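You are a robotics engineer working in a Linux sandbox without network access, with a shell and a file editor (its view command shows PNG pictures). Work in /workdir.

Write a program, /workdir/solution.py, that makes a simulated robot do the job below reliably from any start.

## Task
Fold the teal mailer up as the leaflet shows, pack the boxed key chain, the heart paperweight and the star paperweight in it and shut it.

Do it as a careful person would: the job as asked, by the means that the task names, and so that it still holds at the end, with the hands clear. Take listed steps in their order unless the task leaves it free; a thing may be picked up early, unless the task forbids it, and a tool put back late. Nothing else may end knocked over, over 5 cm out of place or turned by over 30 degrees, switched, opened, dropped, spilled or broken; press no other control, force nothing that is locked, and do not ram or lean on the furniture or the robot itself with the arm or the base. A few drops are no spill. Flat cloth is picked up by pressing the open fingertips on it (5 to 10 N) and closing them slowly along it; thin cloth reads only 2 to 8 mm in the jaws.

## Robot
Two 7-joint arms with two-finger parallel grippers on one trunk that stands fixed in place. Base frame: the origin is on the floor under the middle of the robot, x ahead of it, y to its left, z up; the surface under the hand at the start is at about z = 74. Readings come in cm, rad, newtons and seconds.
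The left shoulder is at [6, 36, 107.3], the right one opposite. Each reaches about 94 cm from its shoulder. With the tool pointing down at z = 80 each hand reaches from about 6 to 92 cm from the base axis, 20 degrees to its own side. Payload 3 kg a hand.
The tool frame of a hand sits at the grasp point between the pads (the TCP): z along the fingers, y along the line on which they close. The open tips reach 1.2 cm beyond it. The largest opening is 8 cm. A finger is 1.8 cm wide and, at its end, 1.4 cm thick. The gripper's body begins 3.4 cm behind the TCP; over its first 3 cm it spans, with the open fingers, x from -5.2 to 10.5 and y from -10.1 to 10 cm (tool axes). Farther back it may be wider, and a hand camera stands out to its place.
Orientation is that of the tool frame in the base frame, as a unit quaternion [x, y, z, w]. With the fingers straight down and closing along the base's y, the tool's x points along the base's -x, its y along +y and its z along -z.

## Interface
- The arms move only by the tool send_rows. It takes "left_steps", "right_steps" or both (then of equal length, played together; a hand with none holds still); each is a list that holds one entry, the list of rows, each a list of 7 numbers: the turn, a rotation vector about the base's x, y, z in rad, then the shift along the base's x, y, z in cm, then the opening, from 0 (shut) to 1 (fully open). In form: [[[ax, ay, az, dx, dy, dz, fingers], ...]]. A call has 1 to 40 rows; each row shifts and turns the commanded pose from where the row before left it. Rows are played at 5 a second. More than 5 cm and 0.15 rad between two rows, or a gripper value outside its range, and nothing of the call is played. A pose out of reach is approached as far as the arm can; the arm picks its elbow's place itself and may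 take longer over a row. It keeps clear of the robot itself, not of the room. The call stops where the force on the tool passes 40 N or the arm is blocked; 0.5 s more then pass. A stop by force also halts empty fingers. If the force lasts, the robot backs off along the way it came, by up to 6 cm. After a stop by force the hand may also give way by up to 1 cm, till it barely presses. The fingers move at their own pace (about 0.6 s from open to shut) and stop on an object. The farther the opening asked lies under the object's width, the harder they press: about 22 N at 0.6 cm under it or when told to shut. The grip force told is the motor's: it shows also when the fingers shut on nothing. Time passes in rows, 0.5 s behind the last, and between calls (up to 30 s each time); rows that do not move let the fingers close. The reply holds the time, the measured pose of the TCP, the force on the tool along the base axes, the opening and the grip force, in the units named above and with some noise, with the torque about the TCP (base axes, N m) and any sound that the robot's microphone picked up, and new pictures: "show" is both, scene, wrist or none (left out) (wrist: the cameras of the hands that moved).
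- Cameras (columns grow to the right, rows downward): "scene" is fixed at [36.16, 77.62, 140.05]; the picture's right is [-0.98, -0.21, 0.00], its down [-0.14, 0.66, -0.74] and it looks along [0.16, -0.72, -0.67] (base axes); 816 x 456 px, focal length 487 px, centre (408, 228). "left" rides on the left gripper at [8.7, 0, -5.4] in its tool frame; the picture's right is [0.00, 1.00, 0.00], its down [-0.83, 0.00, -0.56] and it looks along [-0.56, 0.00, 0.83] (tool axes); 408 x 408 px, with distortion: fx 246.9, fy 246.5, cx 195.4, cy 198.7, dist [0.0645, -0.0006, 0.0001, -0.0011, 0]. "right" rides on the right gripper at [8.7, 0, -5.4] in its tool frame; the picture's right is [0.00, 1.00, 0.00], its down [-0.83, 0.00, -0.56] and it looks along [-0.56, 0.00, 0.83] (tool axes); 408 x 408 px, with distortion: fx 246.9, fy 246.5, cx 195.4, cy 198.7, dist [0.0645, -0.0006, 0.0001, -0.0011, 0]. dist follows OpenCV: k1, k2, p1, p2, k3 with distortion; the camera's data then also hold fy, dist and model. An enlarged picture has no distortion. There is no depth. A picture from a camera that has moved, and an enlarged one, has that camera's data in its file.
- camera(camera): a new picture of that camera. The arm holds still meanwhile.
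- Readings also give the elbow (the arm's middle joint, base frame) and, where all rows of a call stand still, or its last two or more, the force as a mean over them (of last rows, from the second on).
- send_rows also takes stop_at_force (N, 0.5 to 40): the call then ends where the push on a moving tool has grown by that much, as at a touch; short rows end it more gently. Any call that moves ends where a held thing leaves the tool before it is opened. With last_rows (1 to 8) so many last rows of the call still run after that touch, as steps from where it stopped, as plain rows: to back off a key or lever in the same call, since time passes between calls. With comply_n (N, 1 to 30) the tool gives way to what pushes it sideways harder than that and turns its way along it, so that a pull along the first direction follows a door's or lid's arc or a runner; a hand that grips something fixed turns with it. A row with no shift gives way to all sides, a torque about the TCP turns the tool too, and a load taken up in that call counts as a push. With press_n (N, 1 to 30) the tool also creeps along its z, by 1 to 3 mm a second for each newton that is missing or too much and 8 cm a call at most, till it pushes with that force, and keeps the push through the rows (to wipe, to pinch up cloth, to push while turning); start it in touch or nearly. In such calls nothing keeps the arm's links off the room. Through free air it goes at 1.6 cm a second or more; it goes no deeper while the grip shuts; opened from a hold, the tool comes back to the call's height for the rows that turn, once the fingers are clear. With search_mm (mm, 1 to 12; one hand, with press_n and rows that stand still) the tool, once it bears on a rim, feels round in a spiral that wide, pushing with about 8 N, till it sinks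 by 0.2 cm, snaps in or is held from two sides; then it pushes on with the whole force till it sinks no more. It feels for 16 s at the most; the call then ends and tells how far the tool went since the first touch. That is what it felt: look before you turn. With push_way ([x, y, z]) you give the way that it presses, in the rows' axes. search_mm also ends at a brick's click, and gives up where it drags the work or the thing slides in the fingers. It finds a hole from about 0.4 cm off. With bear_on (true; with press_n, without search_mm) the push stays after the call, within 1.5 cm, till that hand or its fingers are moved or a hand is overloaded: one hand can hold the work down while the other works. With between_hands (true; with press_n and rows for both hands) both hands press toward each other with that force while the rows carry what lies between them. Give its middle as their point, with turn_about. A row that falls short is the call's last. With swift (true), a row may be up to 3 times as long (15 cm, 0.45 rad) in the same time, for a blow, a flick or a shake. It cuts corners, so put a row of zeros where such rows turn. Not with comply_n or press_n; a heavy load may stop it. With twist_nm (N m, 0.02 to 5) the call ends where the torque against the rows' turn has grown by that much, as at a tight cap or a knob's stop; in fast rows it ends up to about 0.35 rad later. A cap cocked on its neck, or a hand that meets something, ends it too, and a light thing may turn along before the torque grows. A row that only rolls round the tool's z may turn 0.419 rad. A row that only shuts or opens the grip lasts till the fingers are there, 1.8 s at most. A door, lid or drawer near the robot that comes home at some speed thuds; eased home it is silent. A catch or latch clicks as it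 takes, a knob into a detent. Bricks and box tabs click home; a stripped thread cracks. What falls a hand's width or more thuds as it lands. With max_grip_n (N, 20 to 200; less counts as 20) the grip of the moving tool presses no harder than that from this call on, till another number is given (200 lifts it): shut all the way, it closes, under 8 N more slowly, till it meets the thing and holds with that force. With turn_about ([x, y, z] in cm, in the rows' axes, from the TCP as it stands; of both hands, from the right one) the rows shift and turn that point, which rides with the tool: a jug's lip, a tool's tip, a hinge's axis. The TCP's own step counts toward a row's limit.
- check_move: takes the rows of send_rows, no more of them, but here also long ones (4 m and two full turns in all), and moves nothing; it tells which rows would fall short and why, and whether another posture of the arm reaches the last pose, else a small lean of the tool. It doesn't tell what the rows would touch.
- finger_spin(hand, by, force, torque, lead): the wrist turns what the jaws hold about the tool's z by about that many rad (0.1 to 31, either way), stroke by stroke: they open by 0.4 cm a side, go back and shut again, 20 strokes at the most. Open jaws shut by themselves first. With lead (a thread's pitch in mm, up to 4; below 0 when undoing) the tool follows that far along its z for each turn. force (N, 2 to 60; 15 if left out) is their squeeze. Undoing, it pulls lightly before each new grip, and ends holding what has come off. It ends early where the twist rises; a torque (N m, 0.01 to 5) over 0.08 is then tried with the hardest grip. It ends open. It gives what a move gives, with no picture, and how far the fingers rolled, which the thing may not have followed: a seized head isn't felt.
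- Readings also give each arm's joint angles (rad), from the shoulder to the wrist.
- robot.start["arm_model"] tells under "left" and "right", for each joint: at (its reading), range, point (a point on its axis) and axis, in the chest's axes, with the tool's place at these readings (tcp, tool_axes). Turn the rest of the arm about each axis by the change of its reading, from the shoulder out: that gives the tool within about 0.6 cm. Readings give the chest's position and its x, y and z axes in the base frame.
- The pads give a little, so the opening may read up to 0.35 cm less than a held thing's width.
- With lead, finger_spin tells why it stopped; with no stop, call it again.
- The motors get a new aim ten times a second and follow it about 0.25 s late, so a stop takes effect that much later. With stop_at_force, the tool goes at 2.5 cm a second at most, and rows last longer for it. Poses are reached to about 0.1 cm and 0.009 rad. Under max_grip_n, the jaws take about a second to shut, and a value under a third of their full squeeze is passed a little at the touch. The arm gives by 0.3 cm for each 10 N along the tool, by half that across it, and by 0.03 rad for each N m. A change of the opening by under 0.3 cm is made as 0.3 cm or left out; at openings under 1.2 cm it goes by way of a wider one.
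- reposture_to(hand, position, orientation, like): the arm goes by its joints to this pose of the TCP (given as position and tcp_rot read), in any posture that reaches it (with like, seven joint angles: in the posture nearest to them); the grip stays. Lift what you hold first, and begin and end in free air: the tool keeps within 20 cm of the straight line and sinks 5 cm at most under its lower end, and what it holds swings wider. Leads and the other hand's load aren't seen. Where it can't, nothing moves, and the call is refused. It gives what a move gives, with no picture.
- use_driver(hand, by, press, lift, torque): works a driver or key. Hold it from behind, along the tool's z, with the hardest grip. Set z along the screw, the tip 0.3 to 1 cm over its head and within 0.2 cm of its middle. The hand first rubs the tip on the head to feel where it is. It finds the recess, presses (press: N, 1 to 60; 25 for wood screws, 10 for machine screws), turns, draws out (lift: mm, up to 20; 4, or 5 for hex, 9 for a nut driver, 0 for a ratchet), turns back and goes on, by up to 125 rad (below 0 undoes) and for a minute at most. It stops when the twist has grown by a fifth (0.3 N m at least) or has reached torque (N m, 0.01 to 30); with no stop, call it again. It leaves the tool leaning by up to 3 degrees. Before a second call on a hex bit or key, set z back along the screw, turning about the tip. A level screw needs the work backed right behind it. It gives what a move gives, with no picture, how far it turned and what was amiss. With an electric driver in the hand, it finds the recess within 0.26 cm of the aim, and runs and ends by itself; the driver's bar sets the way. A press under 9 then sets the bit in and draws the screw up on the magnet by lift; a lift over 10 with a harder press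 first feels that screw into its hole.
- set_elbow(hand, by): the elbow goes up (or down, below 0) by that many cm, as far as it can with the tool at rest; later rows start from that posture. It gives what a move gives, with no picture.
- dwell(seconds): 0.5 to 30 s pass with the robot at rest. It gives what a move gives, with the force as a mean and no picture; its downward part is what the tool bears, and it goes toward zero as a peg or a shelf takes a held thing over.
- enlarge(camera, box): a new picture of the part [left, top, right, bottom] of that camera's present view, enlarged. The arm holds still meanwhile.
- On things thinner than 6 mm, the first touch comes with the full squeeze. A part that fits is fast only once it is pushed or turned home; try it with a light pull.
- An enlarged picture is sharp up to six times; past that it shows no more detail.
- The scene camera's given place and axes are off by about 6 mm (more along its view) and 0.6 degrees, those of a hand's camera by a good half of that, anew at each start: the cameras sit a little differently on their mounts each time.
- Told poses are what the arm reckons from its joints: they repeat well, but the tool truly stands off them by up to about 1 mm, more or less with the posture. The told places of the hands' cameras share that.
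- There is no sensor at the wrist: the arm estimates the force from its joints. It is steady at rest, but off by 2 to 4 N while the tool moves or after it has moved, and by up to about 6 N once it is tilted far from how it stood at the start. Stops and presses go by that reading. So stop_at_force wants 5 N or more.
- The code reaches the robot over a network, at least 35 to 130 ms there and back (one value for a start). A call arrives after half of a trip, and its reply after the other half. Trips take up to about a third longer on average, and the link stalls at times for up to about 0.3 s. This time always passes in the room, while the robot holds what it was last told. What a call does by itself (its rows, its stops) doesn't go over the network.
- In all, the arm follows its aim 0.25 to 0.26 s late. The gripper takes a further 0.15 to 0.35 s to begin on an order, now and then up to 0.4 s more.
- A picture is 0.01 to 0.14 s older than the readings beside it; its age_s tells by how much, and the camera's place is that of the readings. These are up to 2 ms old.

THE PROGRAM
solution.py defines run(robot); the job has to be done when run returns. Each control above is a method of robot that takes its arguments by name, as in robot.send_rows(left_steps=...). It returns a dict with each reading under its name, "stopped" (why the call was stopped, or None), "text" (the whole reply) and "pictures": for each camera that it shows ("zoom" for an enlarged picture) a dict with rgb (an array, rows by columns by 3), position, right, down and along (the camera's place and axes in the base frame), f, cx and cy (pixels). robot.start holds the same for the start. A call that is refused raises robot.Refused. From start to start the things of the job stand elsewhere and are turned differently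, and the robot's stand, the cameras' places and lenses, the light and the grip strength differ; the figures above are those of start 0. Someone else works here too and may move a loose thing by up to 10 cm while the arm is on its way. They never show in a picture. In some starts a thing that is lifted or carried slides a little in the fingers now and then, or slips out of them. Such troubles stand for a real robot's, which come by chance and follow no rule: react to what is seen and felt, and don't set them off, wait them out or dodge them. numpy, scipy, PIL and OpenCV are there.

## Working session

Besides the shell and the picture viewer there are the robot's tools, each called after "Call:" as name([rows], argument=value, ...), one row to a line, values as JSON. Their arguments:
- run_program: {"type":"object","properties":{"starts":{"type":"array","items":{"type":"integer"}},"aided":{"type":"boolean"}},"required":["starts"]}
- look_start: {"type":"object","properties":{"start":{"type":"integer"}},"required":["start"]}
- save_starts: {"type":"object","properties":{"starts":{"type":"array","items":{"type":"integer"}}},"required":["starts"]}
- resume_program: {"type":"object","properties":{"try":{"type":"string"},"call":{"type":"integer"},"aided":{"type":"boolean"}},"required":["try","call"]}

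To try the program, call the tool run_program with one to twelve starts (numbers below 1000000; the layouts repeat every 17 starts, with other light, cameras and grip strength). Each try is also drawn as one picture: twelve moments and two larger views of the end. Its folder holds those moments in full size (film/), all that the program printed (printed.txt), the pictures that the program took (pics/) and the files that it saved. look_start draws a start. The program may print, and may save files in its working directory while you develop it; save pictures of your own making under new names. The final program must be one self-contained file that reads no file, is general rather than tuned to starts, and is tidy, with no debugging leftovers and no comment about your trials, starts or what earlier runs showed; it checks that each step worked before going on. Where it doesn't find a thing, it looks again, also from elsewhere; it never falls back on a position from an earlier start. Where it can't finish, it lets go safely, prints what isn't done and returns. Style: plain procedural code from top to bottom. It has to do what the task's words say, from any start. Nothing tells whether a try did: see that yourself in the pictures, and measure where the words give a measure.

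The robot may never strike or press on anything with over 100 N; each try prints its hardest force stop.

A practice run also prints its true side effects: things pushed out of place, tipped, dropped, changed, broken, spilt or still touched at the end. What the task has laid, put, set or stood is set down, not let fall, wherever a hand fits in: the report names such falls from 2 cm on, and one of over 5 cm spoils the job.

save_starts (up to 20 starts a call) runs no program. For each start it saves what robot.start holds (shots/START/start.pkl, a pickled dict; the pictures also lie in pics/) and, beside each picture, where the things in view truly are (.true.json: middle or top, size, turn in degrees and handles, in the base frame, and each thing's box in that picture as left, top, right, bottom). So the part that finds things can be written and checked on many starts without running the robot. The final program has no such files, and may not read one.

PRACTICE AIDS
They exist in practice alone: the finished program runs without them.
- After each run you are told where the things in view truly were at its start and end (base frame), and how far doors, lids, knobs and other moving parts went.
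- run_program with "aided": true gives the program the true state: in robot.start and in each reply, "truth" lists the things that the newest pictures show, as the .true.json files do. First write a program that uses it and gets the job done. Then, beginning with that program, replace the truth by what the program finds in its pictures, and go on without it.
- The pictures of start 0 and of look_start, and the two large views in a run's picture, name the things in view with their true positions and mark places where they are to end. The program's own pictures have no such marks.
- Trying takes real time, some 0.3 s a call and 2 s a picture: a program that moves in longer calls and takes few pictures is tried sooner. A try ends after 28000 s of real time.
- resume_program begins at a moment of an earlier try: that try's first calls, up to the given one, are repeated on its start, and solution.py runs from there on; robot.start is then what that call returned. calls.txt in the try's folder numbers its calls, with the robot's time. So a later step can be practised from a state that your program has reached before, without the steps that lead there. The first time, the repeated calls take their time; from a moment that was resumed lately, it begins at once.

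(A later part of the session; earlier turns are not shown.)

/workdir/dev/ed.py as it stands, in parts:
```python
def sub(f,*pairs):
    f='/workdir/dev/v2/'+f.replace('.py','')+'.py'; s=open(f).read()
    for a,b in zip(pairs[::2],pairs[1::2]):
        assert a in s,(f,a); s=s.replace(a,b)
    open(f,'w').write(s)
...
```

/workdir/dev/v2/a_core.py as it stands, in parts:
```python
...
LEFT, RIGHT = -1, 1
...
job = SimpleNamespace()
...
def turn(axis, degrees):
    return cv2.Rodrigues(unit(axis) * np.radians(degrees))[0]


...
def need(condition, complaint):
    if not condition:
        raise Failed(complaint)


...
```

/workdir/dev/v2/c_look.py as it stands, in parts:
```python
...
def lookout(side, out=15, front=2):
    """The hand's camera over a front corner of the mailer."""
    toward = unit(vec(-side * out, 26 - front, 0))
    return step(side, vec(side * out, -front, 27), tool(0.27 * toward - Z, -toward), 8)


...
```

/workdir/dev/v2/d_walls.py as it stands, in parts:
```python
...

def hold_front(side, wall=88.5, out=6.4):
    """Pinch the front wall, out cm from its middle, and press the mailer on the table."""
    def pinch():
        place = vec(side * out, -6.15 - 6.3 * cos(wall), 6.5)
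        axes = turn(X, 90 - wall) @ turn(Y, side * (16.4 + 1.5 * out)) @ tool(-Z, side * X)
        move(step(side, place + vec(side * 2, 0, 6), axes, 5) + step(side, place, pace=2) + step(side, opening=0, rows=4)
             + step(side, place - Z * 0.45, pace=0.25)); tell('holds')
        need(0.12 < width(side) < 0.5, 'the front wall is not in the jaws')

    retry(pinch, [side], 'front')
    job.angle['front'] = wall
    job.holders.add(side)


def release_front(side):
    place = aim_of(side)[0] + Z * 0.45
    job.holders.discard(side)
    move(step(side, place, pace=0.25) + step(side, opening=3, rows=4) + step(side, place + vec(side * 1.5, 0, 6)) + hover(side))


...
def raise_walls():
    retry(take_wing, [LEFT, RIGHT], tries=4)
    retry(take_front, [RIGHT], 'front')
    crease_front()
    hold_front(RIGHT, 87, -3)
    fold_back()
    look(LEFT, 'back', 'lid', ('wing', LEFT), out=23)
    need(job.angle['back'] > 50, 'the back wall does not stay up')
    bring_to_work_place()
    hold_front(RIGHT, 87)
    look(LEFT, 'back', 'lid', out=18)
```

```bash
cd /workdir/dev/v2; cat e_sides.py f_lid.py g_run.py z_dev.py
```

```text
# ---------------------------------------------------------------- the ears and the side walls

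def fold_front_ear(side):
    """Push the ear round with the shut fingers, far past square, so that it stays in."""
    axes = turn(Y, side * 12) @ tool(-Z, -Y)

    def behind(angle):
        out, normal = vec(side * cos(angle), sin(angle), 0), vec(side * sin(angle), -cos(angle), 0)
        return vec(side * 9.5, -6.15, 5.45) + out * 3.9 + normal * (HALF + np.abs(normal @ axes) @ (0.9, 1.5, 0))

    def push(angle):
        return step(side, behind(angle), axes, pace=2)

    move(hover(side) + step(side, behind(-62) + vec(side * 6, -2, 5), axes, 0) + step(side, behind(-62) - Y * 1.5, pace=2))
    move(through(push, [[-62], [162]], 12) + step(side, rows=12)); tell('ear in')
    move(through(push, [[162], [85]], 4) + step(side, vec(side * 16, -1, 10))); tell('ear free')
    job.angle['front ear', side] = 90
    look(side, ('front ear', side), out=18)
    need(job.angle['front ear', side] > 55, 'the front ear does not stay in')


def back_hand(side, x, y, opening, pace=1.5, z=3.8):
    """From the side, with the jaws across the back wall; y is where the front finger's pad is."""
    axes = turn(X, -2.5) @ turn(Y, side * 60) @ tool(-Z, -side * X)
    return step(side, vec(side * x, y + opening / 2 + 0.3, z), axes, opening, pace)


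def hold_back(side):
    """Push the back ear round with the front finger and pinch it on the back wall, which then stands square."""
    def push(angle, opening=0, pace=1.5, x=None, z=3.8):
        y = 7.25 + (3.4 * cos(wall) - 3.8 * sin(angle)) / sin(wall)
        return back_hand(side, x or 11 + 3.8 * cos(angle), y, opening, pace, z)

    wall = job.angle['back']
    move(push(-38, 0, 4, 22, 9) + push(-38, 0, 3, 19) + push(-38) + through(push, [[-38], [65]], 7)); tell('ear 65')
    move(push(65, 5.5) + step(side, rows=4) + push(65, 5.5, 1, 9.5)); tell('ear round')
    move(back_hand(side, 7.9, 3.6, 5.5, 1))
    move(back_hand(side, 7.9, 6, 0, 0.4) + step(side, rows=10) + back_hand(side, 7.9, 6, 0, 0.2, 3.35))
    job.angle.update({'back': 87, 'lid': -52, ('back ear', side): 172}); tell('ear squeezed')
    need(0.4 < width(side) < 0.8, 'the back wall and its ear are not in the jaws')
    job.holders.add(side)


def release_back(side):
    job.holders.discard(side)
    move(back_hand(side, 7.9, 4, 4, 0.5) + back_hand(side, 12.5, 3, 6, 2) + back_hand(side, 19, 3, 6, 4, 8) + hover(side))
    job.angle['back ear', side] = 104


def side_hand(side, x, z, lean, offset, y=-0.5):
    """Jaws along the box's length, leaning outward; (x, z) is on the fingertips' line, offset cm outward of its middle."""
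    tilt = turn(Y, side * lean)
    return vec(side * x, y, z) + tilt @ vec(-side * offset, 0, 1.2), tilt @ tool(-Z, -Y)


def raise_side(side, end):
    """The other hand, on the front or back wall, tips the box, so that a finger gets under the side's end and can swing it up."""
    other = -side
    place, axes = aim_of(other)

    def tipped(angle):
        edge, tilt = vec(0, -end * 6.3, 0), turn(X, end * angle)
        return step(other, edge + tilt @ (place + Z * 0.5 - edge), tilt @ axes, pace=1.2)

    def under(angle, lean, y=-0.5):
        return side_hand(side, 9.82 + 14.9 * cos(angle) - 2.2 * sin(lean), HALF + 14.9 * sin(angle) - 2.2 * cos(lean), lean, 3.25, y)

    def swing(*pose):
        return step(side, *under(*pose), pace=2.5)

    ready, leaning = under(11, 30, end * 2.7)
    move(hover(side) + step(side, ready + vec(side * 3.5, 0, 6), leaning, 6.5))
    move(both(tipped(0) + tipped(12) + tipped(24), step(side, ready + side * X * 3, pace=2))); tell('lifted')
    move(step(side, ready + side * X * 0.4, pace=1))
    move(step(side, *under(18, 30, end * 2.7), pace=0.6) + both(swing(22, 30, end * 3), tipped(12)) + tipped(0)
         + step(other, place, pace=0.25)); tell('down')
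    move(through(swing, [(22, 30, end * 3), (55, 28, -0.5), (95, 0, -0.5)], 6) + step(side, rows=8)); tell('upright')
    last = under(45, 15)[0]
    move(through(swing, [(95, 0), (45, 15)], 4) + step(side, last + Z * 4) + step(side, last + vec(side * 9, 0, 4), opening=3.3)); tell('let go')
    job.angle['outer', side] = 45
    look(side, ('outer', side), out=22)
    need(job.angle['outer', side] > 30, 'the side wall does not stay raised')
    move(step(side, last + vec(side * 9, 0, 7), tool(-Z, -Y), 3.3))


def roll_side(side):
    """Bend the inner wall over with the inner finger while the outer finger backs the outer wall; squeeze and press its tabs home."""
    def bend(x, z, lean):
        return step(side, *side_hand(side, x, z, lean, -3.05), pace=1.2)

    def squeeze(lean, slant, bite):
        """The outer finger lies on the wall's top edge; the inner wall is slant degrees short of upright."""
        gap = (0.94 + 3.8 * sin(lean) + 3.8 * cos(lean) * sin(slant)) / (cos(lean) - sin(lean) * sin(slant))
        return step(side, *side_hand(side, 9.97 + 3.8 * sin(lean), 7.62 - 3.8 * cos(lean), -lean, gap / 2), gap - bite, pace=0.6)

    def straddle(z, opening=0.9):
        return step(side, *side_hand(side, 9.97, z, 0, 0.47), opening, pace=0.3, rows=3)

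    job.heard = 0
    move(bend(21, 9.5, 15) + bend(14, 11.5, 15) + bend(9.5, 11.8, 15))
    move(bend(7.3, 11.3, 17) + bend(6.5, 9.8, 20) + bend(6.5, 7.9, 20)); tell('180')
    move(bend(5.5, 7.6, 20) + bend(5.3, 5.8, 8) + bend(5.3, 3.8, 0)); tell('down')
    for slant in (33, 10):
        move(through(squeeze, [(0, slant, 0), (20, min(slant, 20), 0)], 5)); tell('leant')
        move(through(squeeze, [(20, min(slant, 20), 0), (20, -1, 0.9)], 7) + step(side, rows=2)); tell('squeezed')
        move(through(squeeze, [(20, -1, 0.9), (2, -1, 0.9)], 6)); tell('upright')
        closed = width(side) < 1.2
        move(through(squeeze, [(2, -1, 0.9), (20, -1, 1.2)], 6)); tell('seated')
        move(squeeze(20, -1, -0.1) + step(side, rows=2) + through(squeeze, [(20, -1, -0.1), (0, 0, -0.3)], 4) + straddle(3.8)); tell('loose')
        if closed:
            move(straddle(2.45)); tell('pressed')
        if job.heard:
            break
    need(closed and width(side) < 1.1, 'the inner wall does not go down')
    move(step(side, opening=2, rows=4) + step(side, aim_of(side)[0] - Z * 0.4, pace=0.2) + step(side, rows=3)); tell('home')
    move(step(side, vec(side * 9.5, -0.5, 12), pace=2) + hover(side)); tell('off')
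    job.angle.update({(name, side): 90 for name in ('outer', 'top', 'inner', 'front ear', 'back ear')})
    look(side, ('outer', side), 'lid', ('wing', side))
    need(job.angle['outer', side] > 82, 'the side wall does not stay up')


def fold_sides():
    retry(lambda: fold_front_ear(LEFT), [LEFT], ('front ear', LEFT))
    retry(lambda: hold_back(LEFT), [LEFT], 'back', 'lid')
    release_front(RIGHT)
    retry(lambda: hold_back(RIGHT), [RIGHT], 'lid')
    release_back(LEFT)
    move(back_hand(RIGHT, 7.9, 6, 0, 0.2, 3.1))
    look(LEFT, 'lid')
    retry(lambda: raise_side(LEFT, BACK), [LEFT], ('outer', LEFT))
    roll_side(LEFT)
    move(hover(LEFT))
    hold_front(LEFT)
    release_back(RIGHT)
    look(RIGHT, 'lid', ('front ear', RIGHT))
    retry(lambda: fold_front_ear(RIGHT), [RIGHT], ('front ear', RIGHT))
    retry(lambda: raise_side(RIGHT, FRONT), [RIGHT], ('outer', RIGHT))
    roll_side(RIGHT)


# ---------------------------------------------------------------- the lid

def fold_wing(side):
    """Break the wing's crease with a pinch, then squeeze the wing almost flat on the lid, so that it stays square."""
    origin, axes = lid_frame(88, job.angle['lid'] + job.angle['back'] - 84)
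    start = job.angle['wing', side]

    def pinch(angle, away=0, opening=None):
        out = axes @ vec(side * cos(angle), 0, sin(angle))
        back = out * cos(30) + axes[:, 1] * sin(30)
        return step(side, origin + axes @ vec(side * 8.68, 7.2, 0) + out * 5.7 + back * away, tool(-back, -axes[:, 1]), opening, pace=2.5)

    def straddle(x, height, opening, pace=1.2):
        back = side * X * cos(12) + axes[:, 1] * sin(12)
        return step(side, origin + axes @ vec(side * x, 7.4, height - opening / 2) + back * 1.2, tool(-back, -axes[:, 1]), opening, pace)

    start = max(start, 8)
    move(hover(side) + pinch(start + 35, 7.3, 6) + pinch(start, 5.3) + pinch(start) + pinch(start, opening=0) + step(side, rows=4)); tell('wing pinched')
    need(width(side) > 0.12, 'the wing is not in the jaws')
    move(through(pinch, [[start], [90]], 8) + step(side, rows=6))
    move(through(pinch, [[90], [55]], 3) + pinch(55, opening=3) + step(side, rows=3) + pinch(48, 4.3))
    move(straddle(17, 4.5, 7.5, 3) + straddle(14.5, 3.4, 7.5) + straddle(11.5, 3.8, 7.5) + straddle(9.2, 4.8, 7.5) + straddle(7.5, 5.1, 7, 0.6))
    move(through(straddle, [(7.5, 5.1, 7), (6.6, 4.9, 5.2), (5.3, 3.4, 3.6), (4.9, 1, 1.15)], 4) + step(side, rows=15)); tell('wing squeezed')
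    move(straddle(5.5, 3, 4, 0.5) + straddle(9.5, 3.5, 6) + straddle(15, 4.5, 6, 3) + hover(side)); tell('wing done')
    job.angle['wing', side] = 92
    look(side, 'lid', ('wing', side), out=18)
    need(job.angle['wing', side] > 78, 'the wing does not stay square')


def on_tuck(lid, tuck, reach):
    """A point of the tuck's middle line, the way along the tuck and its outer normal."""
    origin, axes = lid_frame(88, lid)
    along, outer = (turn(X, 88 + lid + tuck) @ way for way in (Y, -Z))
    return origin + axes[:, 1] * 11.96 + along * reach, along, outer


def crease_tuck(side):
    """Pinch the tuck's edge and bend it over; the lid is left leaning back."""
    def hand(lid, tuck, opening=0, reach=5.7, shift=0, off=0):
        """Shift and off move and turn the hand toward the tuck's inner side."""
        place, along, outer = on_tuck(lid, tuck, reach)
        back = turn(X, off) @ along * cos(27) + side * X * sin(27)
        return step(side, place + side * X * 1.2 - turn(X, off) @ outer * shift, tool(-back, -side * X), opening, pace=2)

    lid = job.angle['lid'] + job.angle['back'] - 88
    move(hover(side) + hand(lid + 22, 0, 7, 7.5, 0, -20 - lid) + hand(lid + 8, 0, 7, 7.5, 1, -6 - lid) + hand(lid, 0, 7, 5.4, 1, 2 - lid))
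    move(through(hand, [(lid, 0, 7, 5.4, 2.3, 2 - lid), (-28, 0, 7, 5.5, 3.1, 12)], 4) + hand(-28, 0, off=8) + step(side, rows=4)); tell('tuck pinched')
    need(width(side) > 0.12, 'the tuck is not in the jaws')
    move(through(hand, [(-28, 8), (-48, 60), (-78, 122)], 5) + step(side, rows=12)); tell('tuck bent')
    move(through(hand, [(-78, 122), (-55, 68)], 5) + step(side, opening=3, rows=4) + hand(-52, 66, 3, 12)); tell('tuck free')
    job.angle.update({'lid': -55, 'tuck': 64})
    look(side, 'lid', 'tuck')
    need(job.angle['tuck'] > 50, 'the tuck does not stay bent')


def fold_flaps():
    retry(lambda: fold_wing(RIGHT), [RIGHT], 'lid', ('wing', RIGHT))
    move(hover(RIGHT))
    hold_front(RIGHT)
    release_front(LEFT)
    look(LEFT, 'lid', ('wing', LEFT))
    retry(lambda: fold_wing(LEFT), [LEFT], 'lid', ('wing', LEFT))
    retry(lambda: crease_tuck(LEFT), [LEFT], 'lid', 'tuck')
    move(lookout(LEFT, 26, 10))
    release_front(RIGHT)


# ---------------------------------------------------------------- packing and shutting

def relocate():
    """See where the mailer stands, and bring it back if it has been moved away."""
    move(lookout(LEFT, 26, 10))
    try:
        measure(LEFT, 'lid', 'tuck')
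    except Failed:
        job.origin, job.yaw = WORK_PLACE, WORK_YAW
        job.angle.update({'lid': -55, 'tuck': 64})
        move(aside(RIGHT))
        find_mailer(16)
        move(lookout(LEFT, 26, 10))
        measure(LEFT, 'lid', 'tuck')
    if np.linalg.norm(job.origin - WORK_PLACE) > 3 or abs(job.yaw - WORK_YAW) > 8:
        move(hover(RIGHT))
        hold_front(RIGHT, out=2)
        bring_to_work_place()
        move(lookout(LEFT, 26, 10) + hover(RIGHT))
        measure(LEFT, 'lid', 'tuck')


def floor_cover():
    """How many square cm of the box's floor are covered, as seen from above; the things are redder than the card."""
    move(step(RIGHT, vec(0, -1, 24), tool(-Z - 0.3 * Y, -Y), 8))
    view = take_picture(RIGHT)
    floor = np.stack(np.meshgrid(np.arange(-8.4, 8.5, CELL), np.arange(-5.4, 5.5, CELL), THING_HEIGHT), -1).reshape(-1, 3)
    red = view.rgb[..., 0]
    covered = (view.teal == 0) & (red > 0.2 * np.median(red[view.teal == 0]))
    return sample(covered.astype(float), pixels(view, job.origin + floor @ turn(Z, job.yaw).T)).sum() * CELL ** 2


def put_in(name, x, y, z):
    """Set a thing down in the box; the hand leans, as it is longer than the box."""
    source, _ = seek(name)
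    pick(name)
    try:
        move(step(RIGHT, vec(24, -1, 4.4), tool(-Z, -Y)))
        need(holds(name), 'the %s has slipped from the jaws' % name)
        measure(LEFT, 'lid', 'tuck')
        need(np.linalg.norm(job.origin - WORK_PLACE) < 4, 'the mailer has been moved')
    except Failed:
        set_down(name, source)
        raise
    move(step(RIGHT, vec(20, -1, 11.3)) + step(RIGHT, vec(x, y, 11.3), turn(Y, -np.sign(x) * 12) @ tool(-Z, -Y))
         + step(RIGHT, vec(x, y, z + 2.2), pace=2))
    lower(step(RIGHT, vec(x, y, z), pace=0.5)); tell('in')
    move(step(RIGHT, opening=width(RIGHT) + 1.2, rows=4) + step(RIGHT, vec(x, y, 13), pace=2) + hover(RIGHT)); tell('packed')


def pack(name, place):
    """Put a thing in the box, again and again till it is seen there."""
    for _ in range(5):
        try:
            put_in(name, *place)
        except Failed as failure:
            print('Trying again, as %s.' % failure); tell('RETRY')
            back_off(RIGHT)
        relocate()
        before, job.covered = job.covered, floor_cover()
        print('    covered %.1f' % job.covered)  # dev
        if job.covered > before + 5:
            return
    raise Failed('the %s could not be put in the mailer' % name)


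def pack_all():
    relocate()
    job.covered = floor_cover()
    print('    covered %.1f' % job.covered)  # dev
    pack('boxed key chain', (-3.6, 0.3, 3.5))
    pack('heart paperweight', (2.8, -2.6, 3.5))
    pack('star paperweight', (4.3, 2.1, 3.85))


def swing_lid():
    """Swing the lid over from the side, straddle the corner of lid and tuck, lead the tuck in and press the lid home."""
    def hand(lid, on_lid, slant, opening, x=6.9, lean=90, pace=2.5):
        """The back finger is on the lid, on_lid cm from the corner; the jaws' line makes the angle slant with the lid."""
        place, _, outer = on_tuck(lid, 0, -on_lid)
        across, apex = (turn(X, 88 + lid + slant) @ way for way in (Y, -Z))
        place = place + outer * HALF + across * opening / 2 + apex * 0.9 + X * x
        return step(RIGHT, place, turn(Y, lean - 90) @ tool(-X, apex), opening, pace)

    relocate()
    look(RIGHT, 'lid', 'tuck')
    move(hover(LEFT) + step(LEFT, vec(-18.5, 0, 13.6), turn(Y, -85) @ tool(-Z, X), 7))
    measure(RIGHT, 'lid', 'tuck')
    move(step(LEFT, vec(-10.5, 0, 9.2), turn(Y, -85) @ tool(-Z, X), pace=2) + step(LEFT, vec(-10.5, 0, 8.32), pace=0.2)); tell('holds')
    move(hover(RIGHT) + hand(-20, 3, 112, 0, 22, 50, 4) + hand(-75, 3, 167, 0, 16, 80, 4) + hand(-92, 3, 184, 0, 13, 82) + hand(-92, 3, 184, 0, 6.9, 82))
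    move(hand(-70, 3, 162, 0) + through(hand, [(-70, 3, 162, 0), (-25, 2.5, 80, 0), (28, 1.8, 0, 0)], 4)); tell('28')
    move(hand(28, 1.8, 0, 5.1, pace=0.8) + step(RIGHT, rows=3))
    move(through(hand, [(28, 1.8, 0, 5.1), (30, 1.8, 47, 5.1), (42, 4.2, 62, 5.1)], 4)); tell('42')
    move(through(hand, [(42, 4.2, 62, 5.1), (57, 4.3, 62, 5.1), (66, 5.1, 41, 5.1)], 4)); tell('66')
    move(through(hand, [(66, 5.1, 41, 5.1), (76, 3.6, 16, 5.1), (86, 3.4, 6, 5.1)], 4))
    move(hand(92.5, 3.4, -0.5, 5.1, 6.9, 82, 0.3) + step(RIGHT, rows=25)); tell('pressed')
    for side in (RIGHT, LEFT):
        place = aim_of(side)[0]
        move(step(side, place + Z * 3, pace=1) + step(side, place + vec(side * 9, 0, 6)) + hover(side))
    job.angle.update({'lid': 90, 'tuck': 90}); tell('shut')
    move(step(RIGHT, vec(21, 0, 15), tool(-X - Z, X), 8))
    measure(RIGHT, 'lid', 'tuck')
    need(job.angle['lid'] > 85, 'the lid does not stay shut')


def shut():
    retry(swing_lid, [RIGHT, LEFT], 'lid', 'tuck')


# ---------------------------------------------------------------- the job

STEPS = ((survey, 'find the mailer'), (clear_table, 'make room for it'), (raise_walls, 'raise the front and back wall'),
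         (fold_sides, 'fold the ears and side walls'), (fold_flaps, 'fold the wings and tuck'),
         (pack_all, 'pack the things'), (shut, 'shut the lid'))


def begin(robot):
    job.robot, job.reading, job.heard, job.things, job.holders = robot, dict(robot.start), 0, {}, set()
    job.aim = {side: (*measured(side), width(side)) for side in HAND}
    job.origin, job.yaw, job.angle = WORK_PLACE, WORK_YAW, dict.fromkeys(PANELS, 0.0)
    job.camera_error = {side: np.zeros(6) for side in HAND}


def let_go():
    for side in (RIGHT, LEFT):
        try:
            back_off(side)
        except (Failed, job.robot.Refused):
            print('The %s hand could not be drawn clear.' % HAND[side])


def run(robot):
    begin(robot)
    for number, (stage, _) in enumerate(STEPS[:STAGES]):
        try:
            stage()
        except (Failed, robot.Refused) as failure:
            print('Stopped, as %s. Not done: %s.' % (failure, '; '.join(what for _, what in STEPS[number:]))); tell('FAILED')
            let_go()
            return
    print('The mailer is folded, packed and shut.')


import pickle
STAGES = 9
SHORT = {'front wall': 'F', 'back wall': 'B', 'lid': 'lid', 'tuck flap': 'tuck', 'front ear': 'fe', 'back ear': 'be', 'lid wing': 'w', 'outer wall': 'o', 'wall top': 't', 'inner wall': 'i'}
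LONG = {'front': 'front wall', 'back': 'back wall', 'lid': 'lid', 'tuck': 'tuck flap', 'front ear': 'front ear', 'back ear': 'back ear', 'wing': 'lid wing', 'outer': 'outer wall', 'top': 'wall top', 'inner': 'inner wall'}
dev = SimpleNamespace(calls=0, truth={}, fresh={}, told={}, views=0)
is_sim = lambda: type(job.robot).__module__ == 'sim'
long_name = lambda n: LONG[n] if isinstance(n, str) else HAND[n[1]] + ' ' + LONG[n[0]]
short_name = lambda n: SHORT.get(n) or n[0] + SHORT[n.split(' ', 1)[1]]


def print(*a, **k):
    import builtins
    if is_sim() or type(job.robot).__name__ == 'Fake': return builtins.print(*a, **k)
    if str(a[0]).startswith(('not done', 'Trying', 'Stopped')): builtins.print('#%d' % dev.calls, *a)
    with open('log.txt', 'a') as f: builtins.print(*a, file=f)


def watch(reply):
    dev.calls += 1
    text = ' / '.join(l[:200] for l in reply.get('text', '').split('\n') if l and 'joints allow' not in l and not l.startswith(('left_', 'right_', 'time_s', 'chest', 'taken', 'truth', 'stops so far')))
    if text: print('   ', text)
    if reply.get('pictures') or is_sim():
        dev.fresh = {t['name'].replace('teal mailer ', ''): t for t in reply.get('truth') or []}
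        dev.truth.update(dev.fresh)


def keep_view(view, picture):
    if is_sim(): return
    dev.views += 1
    state = {k: v for k, v in vars(job).items() if k not in ('robot', 'reading')}
    reading = {k: v for k, v in job.reading.items() if k not in ('pictures', 'arm_model', 'text', 'truth')}
    picture = dict(picture, rgb=cv2.imencode('.png', picture['rgb'])[1])
    pickle.dump((view.side, picture, reading, state, dev.fresh, dev.calls), open('view%02d.pkl' % dev.views, 'wb'))


def offset():
    m = dev.truth.get('teal mailer')
    if not m: return ''
    d = turn(Z, -job.yaw) @ (vec(*m['centre']) - job.origin)
    return 'd %.1f,%.1f,%.1f %.0f/%d' % (*d, wrap(m['yaw'] - job.yaw), m.get('tilt', 0))


def seen(quality, creases):
    true = lambda n: '%.0f' % dev.fresh[long_name(n)]['now'] if long_name(n) in dev.fresh else '?'
    print('  v%d q%.2f' % (dev.views, quality), offset() if 'teal mailer' in dev.fresh else 'at %.1f,%.1f %.1f' % (*job.origin[:2], job.yaw), ' '.join('%s%.0f/%s' % (short_name(long_name(n)), job.angle[n], true(n)) for n in creases))


def things_seen(found):
    def err(n, p, yaw):
        t = dev.fresh.get(n)
        return '%.1f,%.1f %.0f' % (*p[:2], yaw) if not t else 'e%.1f,%.1f %.0f' % (*(p[:2] - t['centre'][:2]), wrap(yaw - t['yaw'] - 90 * (n[0] == 'b'), THINGS[n][1]))
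    print('  v%d' % dev.views, '; '.join('%s %.2f %s' % (n[:3], q, err(n, p, yaw)) for n, (q, p, yaw) in found.items()))


def tell(tag, picture=1, **view):
    if picture and not is_sim() and 'truth' in job.robot.start:
        note(job.robot.camera(camera='scene'))
    if not is_sim(): pickle.dump({k: v for k, v in vars(job).items() if k not in ('robot', 'reading')}, open('state%03d.pkl' % dev.calls, 'wb'))
    now = {short_name(n): t['now'] for n, t in dev.truth.items() if 'now' in t}
    ch = {n: a for n, a in now.items() if abs(a - dev.told.get(n, 0)) > 1.5}
    dev.told.update(ch)
    F = ' '.join('%s %s w%.2f' % (HAND[s][0].upper(), ','.join('%.0f' % f for f in turn(Z, -job.yaw) @ job.reading[HAND[s] + '_ft_force']), width(s)) for s in HAND)
    print('#%d' % dev.calls, '%3.0f %s: %s |' % (job.reading['time_s'], tag, offset()), ' '.join('%s%.0f' % x for x in ch.items()), '|', F, job.robot.report() if is_sim() else '')
    if is_sim() and getattr(job.robot, 'film', False):
        job.robot.snap(tag, **{**job.robot.view, **view})
```

```bash
cd /workdir; grep -n "#2[3-9][0-9]\|#3[0-9][0-9]" tmp/r5.txt | head -60 | cut -c1-260; cat dev/ta.py dev/tv.py dev/rs.sh dev/sh.sh dev/lg.sh
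```

```text
114:#233 480 gripped: d 0.0,-0.0,0.1 0/0 |  | L 0,0,0 w8.00 R -0,0,0 w4.54 [l q4 1.0]
116:#238 488 in: d 0.0,-0.0,0.1 0/0 |  | L 0,0,0 w8.00 R 0,0,-1 w4.50 [l q4 1.0]
117:#239 492 packed: d 0.0,-0.0,0.1 0/0 |  | L 0,0,0 w8.00 R 0,0,0 w5.70 [l q4 1.0]
122:#250 503 gripped: d 0.0,-0.0,0.1 0/0 |  | L 0,0,0 w8.00 R 0,0,-0 w4.26 [l q4 1.0]
124:#255 510 in: d 0.0,-0.0,0.1 0/0 |  | L 0,0,0 w8.00 R 0,0,-0 w4.26 [l q4 1.0]
125:#256 513 packed: d 0.0,-0.0,0.1 0/0 |  | L 0,0,0 w8.00 R 0,0,0 w5.46 [l q4 1.0]
131:#267 526 holds: d -0.1,0.0,0.1 0/0 |  | L 0,0,8 w7.00 R 0,0,0 w8.00 [l q4 1.0]
132:#269 536 28: d -0.1,-0.0,0.1 0/0 | B90 lid24 | L 0,0,8 w7.00 R 0,1,0 w-0.15 R.shank>lid:1
133:#271 541 42: d -0.0,-0.3,0.1 -2/0 | lid27 tuck118 rt97 ri84 | L 1,1,8 w7.00 R -1,9,33 w5.54 R.shank>lid:1 R.shank>r lid wing:12
134:#272 543 66: d 0.0,-2.0,0.1 -8/0 | tuck66 rt92 ri89 | L 0,-1,5 w7.02 R 2,9,15 w6.85 R.shank>r lid wing:16
135:#274 551 pressed: d -0.4,-4.4,0.1 -14/0 | lid24 rw85 rt90 | L -1,-3,5 w7.06 R 4,14,20 w7.98 R.shank>r lid wing:16
136:#276 560 shut: d -0.0,-7.4,0.1 -20/0 | B84 lid6 rw73 | L 0,0,0 w7.00 R 0,0,0 w5.10 R.shank>r lid wing:7
140:#278 564 RETRY: d -0.0,0.0,0.1 1/0 |  | L 0,0,0 w7.00 R 0,0,0 w8.00 
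143:#288 581 holds: d -4.8,-0.5,0.1 9/0 | F84 lid4 tuck65 rw122 | L 0,0,0 w8.00 R 0,1,12 w0.58 R.palm>r lid wing:2 R.palm>tuck flap:1
145:#288 581 RETRY: d -4.8,-0.5,0.1 9/0 |  | L 0,0,0 w8.00 R 0,1,12 w0.58 
148:#294 590 RETRY: d -2.9,2.3,0.1 16/0 | F88 lid11 tuck72 rw83 | L 0,0,0 w8.00 R 0,0,0 w-0.15 R.palm>r lid wing:1 R.palm>tuck flap:0
151:#300 600 RETRY: d -4.2,2.0,0.1 15/0 | lid13 rw80 | L 0,0,0 w8.00 R 0,0,0 w-0.15 R.palm>tuck flap:1
154:#310 616 holds: d -5.1,-0.5,0.1 9/0 | F84 lid6 tuck66 rw119 | L 0,0,0 w8.00 R 0,1,12 w0.56 R.palm>r lid wing:2 [l q4 0.0] [l SHORT -1.6]
156:#310 616 RETRY: d -5.1,-0.5,0.1 9/0 |  | L 0,0,0 w8.00 R 0,1,12 w0.56 
159:#316 625 RETRY: d -3.8,2.2,0.1 17/0 | F88 lid13 tuck72 rw83 | L 0,0,0 w8.00 R 0,0,0 w-0.15 R.palm>r lid wing:1 [l q4 0.0]
162:#322 636 holds: d -6.1,2.7,0.1 15/0 | tuck69 rw84 | L 0,0,0 w8.00 R 0,0,0 w-0.15 R.palm>tuck flap:3 R.palm>r lid wing:8 [l q4 0.0] [l SHORT -1.6]
164:#322 636 failed: d -6.1,2.7,0.1 15/0 |  | L 0,0,0 w8.00 R 0,0,0 w-0.15 
"""ta.py CHECKPOINT 'code' [grip]: run some code from a checkpoint"""
from tv import *
import os,cv2
args,z,d=pickle.load(open('/workdir/tmp/%s.pkl'%sys.argv[1],'rb'))
if len(sys.argv)>3: args=dict(args,grip=float(sys.argv[3]))
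if 'MU' in os.environ: args=dict(args,mu=float(os.environ['MU']))
r=new(**args); r.load(z); vars(job).update(d,robot=r); r.frames=[]
r.view=eval(os.environ.get('VIEW','{}'))
try: exec(sys.argv[2])
except Failed as e: print('FAILED',e); tell('f')
finally:
    if r.frames: r.sheet(cols=4)
"""tv.py START FIRST LAST [view]: run stages of v2 in the replica"""
import sys,pickle,glob; sys.path.insert(0,'/workdir/dev')
import sim,numpy as np
g={}; exec(compile(''.join(open(f).read() for f in sorted(glob.glob('/workdir/dev/v2/[a-z]_*.py'))),'prog','exec'),g); globals().update(g)
ST=[survey,clear_table,raise_walls,fold_sides,fold_flaps,pack_all,shut]
def new(**kw):
    r=sim.Robot(**kw); r.args=kw; r.film=True; r.view={}; return r
def keep(r,name): pickle.dump((r.args,r.save(),{k:v for k,v in vars(job).items() if k!='robot'}),open(f'/workdir/tmp/{name}.pkl','wb'))
def resume(name):
    args,z,d=pickle.load(open(f'/workdir/tmp/{name}.pkl','rb')); r=new(**args); r.load(z); job.holders=set(); vars(job).update(d,robot=r); return r
if __name__=='__main__':
    s,a,b=map(int,sys.argv[1:4])
    if a==0: r=new(start=s); begin(r)
    else: r=resume('v%d_%d'%(s,a-1))
    if len(sys.argv)>4: r.view=eval(sys.argv[4])
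    try:
        for k in range(a,b+1): r.frames=[]; ST[k](); keep(r,'v%d_%d'%(s,k))
    except Failed as e: print('FAILED',e); tell('failed')
    finally:
        if r.frames: r.sheet(cols=4)
        import cv2; cv2.imwrite('/workdir/tmp/b.png',r.last[...,::-1])
# rs.sh FIRST LAST starts... : replica runs, two at a time, output in tmp/rN.txt
a=$1; b=$2; shift 2
echo "$@" | tr ' ' '\n' | OMP_NUM_THREADS=1 xargs -P2 -I{} sh -c "timeout 550 python /workdir/dev/tv.py {} $a $b > /workdir/tmp/r{}.txt 2>&1"
# sh.sh starts: the notable lines of replica runs
for s in "$@"; do echo == $s; grep -E 'FAIL|\[|>|Error|pushed|shut' /workdir/tmp/r$s.txt | sed 's/| L [-0-9,]* w[-0-9.]* R [-0-9,]* w[-0-9.]*/|/; s/[LR].tip>table:[0-9]//; s/R.shank>front wall:[0-4]//' | grep -E 'FAIL|\[|>|Error|pushed|shut' | cut -c1-170; done
# lg.sh RUN FROM-PATTERN starts: the real logs from a tag on
r=$1; p=$2; shift 2
for s in "$@"; do echo == $s; sed -n "/$p/,\$p" /workdir/runs/${r}_start$s/log.txt | grep -v -e 'touched' | sed 's/ |  | / | /; s/w8.0[0-9]//g; s/w7.9[0-9]//g; s/the force on the tool passed its limit//; s/(the .*//' | cut -c1-150; done
```

```bash
cd /workdir; sed -n 95,140p tmp/r5.txt | cut -c1-200; sh dev/lg.sh 055 'wing pinched' 18 | tail -70
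```

```text
#194 412 wing squeezed: d 0.4,0.5,0.4 -3/1 | B87 lid-57 lw160 | L -2,1,-0 w1.28 R 2,1,4 w0.32 
#195 416 wing done: d 0.2,0.1,0.1 -1/0 | B84 lw94 | L 0,0,0 w6.00 R 0,0,3 w0.28 
  v0 q0.93 d 0.0,-0.1,0.1 -0/0 lid-61/-57 lw106/93
#199 427 tuck pinched: d 0.0,0.0,0.2 -0/0 | B89 lid-33 tuck11 lw91 rw84 | L -0,-0,-0 w0.29 R 0,-0,2 w0.28 R.palm>r lid wing:0
#200 432 tuck bent: d 0.0,0.0,0.1 -0/0 | B88 lid-78 tuck122 lw89 | L -0,1,1 w0.29 R 0,-0,2 w0.28 
#201 435 tuck free: d 0.0,0.0,0.1 -0/0 | B84 lid-54 tuck68 | L 0,0,0 w3.00 R 0,-0,2 w0.28 
  v0 q0.93 d 0.0,-0.0,0.1 -0/0 lid-58/-55 tuck61/67
  v0 q0.96 d 0.0,-0.0,0.1 0/0 lid-59/-55 tuck58/66
    covered 0.0
  v0 sta 0.85 e-0.1,-0.2 -2; box 0.91 e-0.1,-0.0 2; hea 0.88 e-0.0,0.2 -56
  v0 sta 0.80 e-0.3,-0.4 -2; box 0.92 e-0.1,0.0 -1; hea 0.87 e-0.1,0.4 -53
#216 456 gripped: d 0.0,-0.0,0.1 0/0 | tuck65 | L 0,0,0 w8.00 R 0,0,-0 w5.22 [l q4 0.9]
  v0 q0.95 d 0.1,-0.0,0.1 0/0 lid-59/-55 tuck58/65
#221 464 in: d 0.1,-0.0,0.1 0/0 |  | L 0,0,0 w8.00 R 0,0,-0 w5.20 [l q4 0.9]
#222 468 packed: d 0.1,-0.0,0.1 0/0 |  | L 0,0,0 w8.00 R 0,0,0 w6.40 [l q4 0.9]
  v0 q0.95 d 0.0,-0.0,0.1 0/0 lid-60/-55 tuck56/64
    covered 44.3
  v0 sta 0.83 e-0.2,-0.4 -2; hea 0.88 e-0.1,0.0 7
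  v0 hea 0.93 e-0.2,-0.0 4
#233 480 gripped: d 0.0,-0.0,0.1 0/0 |  | L 0,0,0 w8.00 R -0,0,0 w4.54 [l q4 1.0]
  v0 q0.95 d 0.0,-0.0,0.1 0/0 lid-60/-56 tuck57/64
#238 488 in: d 0.0,-0.0,0.1 0/0 |  | L 0,0,0 w8.00 R 0,0,-1 w4.50 [l q4 1.0]
#239 492 packed: d 0.0,-0.0,0.1 0/0 |  | L 0,0,0 w8.00 R 0,0,0 w5.70 [l q4 1.0]
  v0 q0.96 d 0.0,-0.0,0.1 0/0 lid-60/-56 tuck57/64
    covered 59.4
  v0 sta 0.82 e-0.1,0.0 4
  v0 sta 0.86 e-0.2,-0.0 -2
#250 503 gripped: d 0.0,-0.0,0.1 0/0 |  | L 0,0,0 w8.00 R 0,0,-0 w4.26 [l q4 1.0]
  v0 q0.95 d 0.0,-0.0,0.1 0/0 lid-60/-56 tuck57/64
#255 510 in: d 0.0,-0.0,0.1 0/0 |  | L 0,0,0 w8.00 R 0,0,-0 w4.26 [l q4 1.0]
#256 513 packed: d 0.0,-0.0,0.1 0/0 |  | L 0,0,0 w8.00 R 0,0,0 w5.46 [l q4 1.0]
  v0 q0.96 d 0.0,-0.0,0.1 0/0 lid-60/-56 tuck57/64
    covered 69.8
  v0 q0.95 d 0.0,-0.1,0.1 0/0 lid-60/-56 tuck58/64
  v0 q0.96 d -0.1,-0.0,0.1 -0/0 lid-59/-56 tuck58/64
  v0 q0.96 d -0.1,0.0,0.1 0/0 lid-59/-56 tuck58/64
#267 526 holds: d -0.1,0.0,0.1 0/0 |  | L 0,0,8 w7.00 R 0,0,0 w8.00 [l q4 1.0]
#269 536 28: d -0.1,-0.0,0.1 0/0 | B90 lid24 | L 0,0,8 w7.00 R 0,1,0 w-0.15 R.shank>lid:1
#271 541 42: d -0.0,-0.3,0.1 -2/0 | lid27 tuck118 rt97 ri84 | L 1,1,8 w7.00 R -1,9,33 w5.54 R.shank>lid:1 R.shank>r lid wing:12
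#272 543 66: d 0.0,-2.0,0.1 -8/0 | tuck66 rt92 ri89 | L 0,-1,5 w7.02 R 2,9,15 w6.85 R.shank>r lid wing:16
#274 551 pressed: d -0.4,-4.4,0.1 -14/0 | lid24 rw85 rt90 | L -1,-3,5 w7.06 R 4,14,20 w7.98 R.shank>r lid wing:16
#276 560 shut: d -0.0,-7.4,0.1 -20/0 | B84 lid6 rw73 | L 0,0,0 w7.00 R 0,0,0 w5.10 R.shank>r lid wing:7
    scan lid 0 gain 197.9
  v0 q0.90 d -0.0,0.0,0.1 1/0 lid0/6 tuck111/65
Trying again, as the lid does not stay shut.
#278 564 RETRY: d -0.0,0.0,0.1 1/0 |  | L 0,0,0 w7.00 R 0,0,0 w8.00 
== 18
#245 429 wing pinched: d -0.0,0.1,0.2 0/1 | rw8 lid-50 | L 1,0,12 w0.29 R 1,-0,-1 w0.26 
#250 448 wing squeezed: d -0.2,0.3,0.3 1/1 | rw167 | L -0,0,10 w0.29 R 2,-0,0 w1.12 
#252 452 wing done: d -0.1,0.2,0.2 1/1 | rw95 | L -0,0,9 w0.29 R 2,-0,-1 w5.96 
#254 458 holds: d -0.0,0.0,0.2 0/1 | L -0,-2,9 w0.29 R 1,-0,10 w0.29 
  v5 q0.96 d -0.1,-0.1,0.2 0/1 lid-50/-54 lw4/11 rw89/95
#259 472 wing pinched: d -0.1,0.0,0.1 0/0 | lw7 | L 1,0,-1 w0.29 R 2,-1,11 w0.29 
#264 492 wing squeezed: d -0.0,0.1,0.2 -1/1 | lw168 | L -1,-1,-3 w1.10 R 1,-2,10 w0.29 
#266 496 wing done: d -0.1,-0.1,0.2 0/0 | lw95 | L 0,-1,-2 w6.01 R 2,-1,12 w0.29 
  v6 q0.96 d -0.1,-0.1,0.2 0/0 lid-52/-56
#271 507 tuck pinched: d -0.1,-0.1,0.2 0/1 | lid-36 tuck12 | L 1,-2,-2 w0.29 R 2,-2,11 w0.29 
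#273 512 tuck bent: d -0.1,-0.1,0.1 0/0 | lid-82 tuck115 | L 0,3,9 w0.51 R 1,-1,10 w0.29 
#275 516 tuck free: d -0.1,-0.1,0.2 0/0 | lid-56 tuck64 | L -1,-1,-1 w2.97 R 2,-2,11 w0.29 
  v7 q0.98 d -0.1,-0.0,0.2 0/0 lid-54/? tuck63/?
  v8 sta 0.87 e-0.1,0.1 1; box 0.91 e0.1,-0.0 1; hea 0.84 e0.1,-0.3 1
  v9 box 0.93 e0.1,0.0 1
#286 535 gripped: d -0.2,-0.2,0.1 0/0 | L -1,-0,-1  R -0,-1,1 w5.15 
  v10 q0.81 d -0.4,-0.4,0.1 -3/0 lid-50/-56 tuck68/?
#292 544 in: d -0.4,-0.4,0.1 -3/0 | L -1,0,-1  R 0,-2,1 w5.15 
#294 548 packed: d -0.4,-0.4,0.1 -3/0 | L -1,1,-1  R 1,-1,1 w6.36 
  v11 sta 0.84 e-0.2,-0.1 1; hea 0.82 e0.0,-0.3 1
  v12 hea 0.89 e0.1,-0.3 1
#301 558 gripped: d -0.4,-0.4,0.1 -3/0 | L 0,0,-2  R -1,-2,1 w4.36 
  v13 q0.81 d -0.5,-0.5,0.1 -4/0 lid-49/-56 tuck70/?
#307 566 in: d -0.5,-0.5,0.1 -4/0 | L -0,-0,-2  R -2,-2,0 w4.36 
#309 570 packed: d -0.5,-0.5,0.1 -4/0 | L -0,0,-2  R -0,-1,1 w5.57 
  v14 sta 0.83 e-0.0,0.2 4
  v15 sta 0.85 e-0.2,0.2 4
#316 579 gripped: d -0.5,-0.5,0.1 -4/0 | L -0,1,-2  R -0,-2,2 w4.20 
  v16 q0.77 d -0.5,-0.6,0.1 -5/0 lid-48/-56 tuck70/?
#322 586 in: d -0.6,-0.5,0.2 -4/0 | lid-69 | L -1,-1,-2  R 1,-2,4 w4.20 
#324 590 packed: d -0.1,-0.8,0.1 -3/0 | lid-59 | L -1,-1,-2  R -0,-1,0 w5.39 
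  v17 box 0.85 e0.2,0.1 -4; hea 0.84 e0.1,-0.4 5
  v18 q0.79 d -0.3,-0.4,0.1 -2/0 lid-53/-59 tuck68/63 rw97/95
  v19 q0.98 d 0.1,-0.1,0.1 -0/0 lid-56/-59 tuck65/63 lw91/95
  v20 q0.97 d 0.0,-0.1,0.1 -0/0 lid-56/-59 tuck65/?
#333 602 holds: d 0.0,-0.1,0.1 -0/0 | L -1,-1,10 w7.00 R 0,0,0  
#336 612 28: d 0.0,-0.1,0.1 -0/0 | B91 lid23 | L -1,-0,9 w7.00 R 2,1,1 w0.00 
#339 617 42: d 0.2,0.2,0.1 2/0 | lid40 tuck112 | L -1,-0,8 w7.00 R 2,-1,3 w5.17 
#341 619 66: d 0.2,0.2,0.1 2/0 | lid63 tuck109 | L -1,-1,8 w7.00 R 3,-3,5 w5.17 
#344 628 pressed: d 0.6,-0.2,0.1 -1/0 | L -1,0,1 w7.00 R 2,0,4 w5.06 
#347 637 shut: d 0.6,-0.2,0.1 -1/0 | L -1,0,-1 w7.00 R -0,-1,0 w5.06 
  v21 q0.96 d 0.0,0.1,0.1 -1/0 lid91/89 tuck90/?
```

```bash
cd /workdir/dev; cat ed.py; python - <<'E'
from ed import *
sub('d_walls',"def hold_front(side, wall=88.5, out=6.4):\n    \"\"\"Pinch the front wall, out cm from its middle, and press the mailer on the table.\"\"\"",
"def hold_front(side, wall=88.5, out=6.4, lean=26):\n    \"\"\"Pinch the front wall, out cm from its middle and leaning outward, and press the mailer on the table.\"\"\"",
"turn(Y, side * (16.4 + 1.5 * out))","turn(Y, side * lean)",
"hold_front(RIGHT, 87, -3)","hold_front(RIGHT, 87, -3, 12)")
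sub('f_lid',"    hold_front(RIGHT)\n    release_front(LEFT)","    hold_front(RIGHT, lean=38)\n    release_front(LEFT)",
"hold_front(RIGHT, out=2)","hold_front(RIGHT, out=2, lean=19)",
"    need(job.angle['wing', side] > 78, 'the wing does not stay square')\n","    need(job.angle['wing', side] > 78, 'the wing does not stay square')\n    job.angle['wing', side] = 94\n")
import re
s=open('v2/f_lid.py').read().replace('lookout(LEFT, 26, 10)','lookout(LEFT, 25, 8)'); open('v2/f_lid.py','w').write(s)
E
(GRIP=11 timeout 560 python tv.py 5 4 6 > ../tmp/r5.txt 2>&1); grep -v '^  v0 [shb]' ../tmp/r5.txt | cut -c1-170
```

```text
def sub(f,*pairs):
    f='/workdir/dev/v2/'+f.replace('.py','')+'.py'; s=open(f).read()
    for a,b in zip(pairs[::2],pairs[1::2]):
        assert a in s,(f,a); s=s.replace(a,b)
    open(f,'w').write(s)
def cut(f,a,b,new):
    f='/workdir/dev/v2/'+f.replace('.py','')+'.py'; s=open(f).read(); i=s.index(a); j=s.index(b,i) if b else len(s); open(f,'w').write(s[:i]+new+s[j:])
#1 351 wing pinched: d -0.1,0.0,0.3 -0/1 | F89 B84 lid-53 lfe90 lbe90 lw22 lo90 lt90 li90 rfe90 rbe90 rw8 ro90 rt90 ri90 | L 1,0,2 w0.28 R 0,0,-0 w0.28 
#5 370 wing squeezed: d -0.6,0.4,0.4 4/1 | B89 lid-57 rw154 | L -3,1,3 w0.37 R 2,1,-0 w1.32 
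#6 374 wing done: d -0.2,0.0,0.1 0/0 | B84 rw90 | L -0,-0,0 w0.28 R 0,0,0 w6.00 
  v0 q1.00 d -0.1,-0.1,0.1 0/0 lid-61/-58 rw110/89
#10 382 holds: d -0.1,0.0,0.2 0/0 | rw87 | L -0,-0,0 w0.28 R -0,-0,11 w0.29 
  v0 q0.97 d 0.0,-0.1,0.2 -0/0 lid-60/-57 lw23/22
#14 394 wing pinched: d 0.1,0.1,0.2 -1/1 | lid-54 rw85 | L -1,0,-0 w0.29 R -1,0,7 w0.28 
#18 412 wing squeezed: d 0.4,0.5,0.4 -4/1 | B88 lid-58 lw159 | L -2,1,-0 w1.29 R 2,1,4 w0.35 
#19 416 wing done: d 0.1,0.1,0.1 -1/0 | B84 lw93 | L 0,0,0 w6.00 R 0,0,3 w0.28 
  v0 q0.99 d 0.0,-0.1,0.1 -1/0 lid-61/-58 lw104/93
#23 427 tuck pinched: d 0.0,0.0,0.2 -0/0 | B89 lid-33 tuck11 lw90 rw84 | L -0,-0,0 w0.29 R 0,-0,2 w0.28 R.palm>r lid wing:0
#24 432 tuck bent: d 0.0,0.0,0.1 -0/0 | B88 lid-78 tuck122 | L -0,1,1 w0.29 R 0,-0,2 w0.28 
#25 435 tuck free: d 0.0,0.0,0.1 -0/0 | B84 lid-54 tuck68 lw88 | L 0,0,0 w3.00 R 0,-0,2 w0.28 
  v0 q0.97 d -0.0,-0.0,0.1 -0/0 lid-58/-55 tuck62/67
  v0 q0.97 d 0.0,-0.1,0.1 0/0 lid-58/-55 tuck59/66
    covered 0.0
#40 457 gripped: d 0.0,-0.1,0.1 0/0 | tuck65 | L 0,0,0 w8.00 R 0,0,-0 w5.22 [l q4 1.3]
  v0 q0.98 d 0.0,-0.1,0.1 0/0 lid-59/-55 tuck58/65
#45 465 in: d 0.0,-0.1,0.1 0/0 |  | L 0,0,0 w8.00 R 0,0,-0 w5.20 [l q4 1.3]
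#46 468 packed: d 0.0,-0.1,0.1 0/0 |  | L 0,0,0 w8.00 R 0,0,0 w6.40 [l q4 1.3]
  v0 q0.98 d -0.0,-0.1,0.1 0/0 lid-59/-55 tuck58/64
    covered 44.4
#57 481 gripped: d -0.0,-0.1,0.1 0/0 |  | L 0,0,0 w8.00 R -0,0,0 w4.54 [l q4 1.4]
  v0 q0.98 d 0.0,-0.1,0.1 0/0 lid-59/-56 tuck58/64
#62 489 in: d 0.0,-0.1,0.1 0/0 |  | L 0,0,0 w8.00 R 0,0,-1 w4.50 [l q4 1.4]
#63 492 packed: d 0.0,-0.1,0.1 0/0 |  | L 0,0,0 w8.00 R 0,0,0 w5.70 [l q4 1.4]
  v0 q0.98 d 0.0,-0.1,0.1 0/0 lid-60/-56 tuck57/64
    covered 59.5
#74 503 gripped: d 0.0,-0.1,0.1 0/0 |  | L 0,0,0 w8.00 R 0,0,-0 w4.26 [l q4 1.4]
  v0 q0.98 d 0.0,-0.1,0.1 0/0 lid-60/-56 tuck58/64
#79 510 in: d 0.0,-0.1,0.1 0/0 |  | L 0,0,0 w8.00 R 0,0,-0 w4.26 [l q4 1.4]
#80 514 packed: d 0.0,-0.1,0.1 0/0 |  | L 0,0,0 w8.00 R 0,0,0 w5.46 [l q4 1.4]
  v0 q0.98 d 0.0,-0.1,0.1 0/0 lid-60/-56 tuck58/64
    covered 69.9
  v0 q0.98 d 0.0,-0.1,0.1 0/0 lid-60/-56 tuck58/64
  v0 q1.00 d -0.0,0.0,0.1 0/0 lid-59/-56 tuck58/64
  v0 q1.00 d -0.0,0.0,0.1 0/0 lid-59/-56 tuck58/64
#91 526 holds: d -0.0,0.0,0.1 0/0 |  | L 0,0,8 w7.00 R 0,0,0 w8.00 [l q4 1.4]
#93 536 28: d -0.0,-0.0,0.1 0/0 | B90 lid24 | L 0,0,8 w7.00 R 0,1,0 w-0.15 R.shank>lid:1
#95 541 42: d -0.0,-0.0,0.1 -1/0 | B84 lid51 tuck108 rw88 | L 0,-0,8 w6.97 R -0,-1,1 w5.12 R.shank>lid:1
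#96 543 66: d -0.0,-0.0,0.1 -0/0 | lid71 tuck104 | L 0,-0,8 w6.98 R 0,-3,2 w5.16 
#98 551 pressed: d -0.0,-0.0,0.1 -0/0 | F85 B90 lid91 tuck88 | L 0,-0,8 w7.00 R -1,0,1 w5.10 R.shank>lid:2
#100 560 shut: d -0.0,-0.0,0.1 -0/0 |  | L 0,0,0 w7.00 R 0,0,0 w5.10 
  v0 q0.92 d -0.2,0.4,0.1 -2/0 lid90/91 tuck101/88
```

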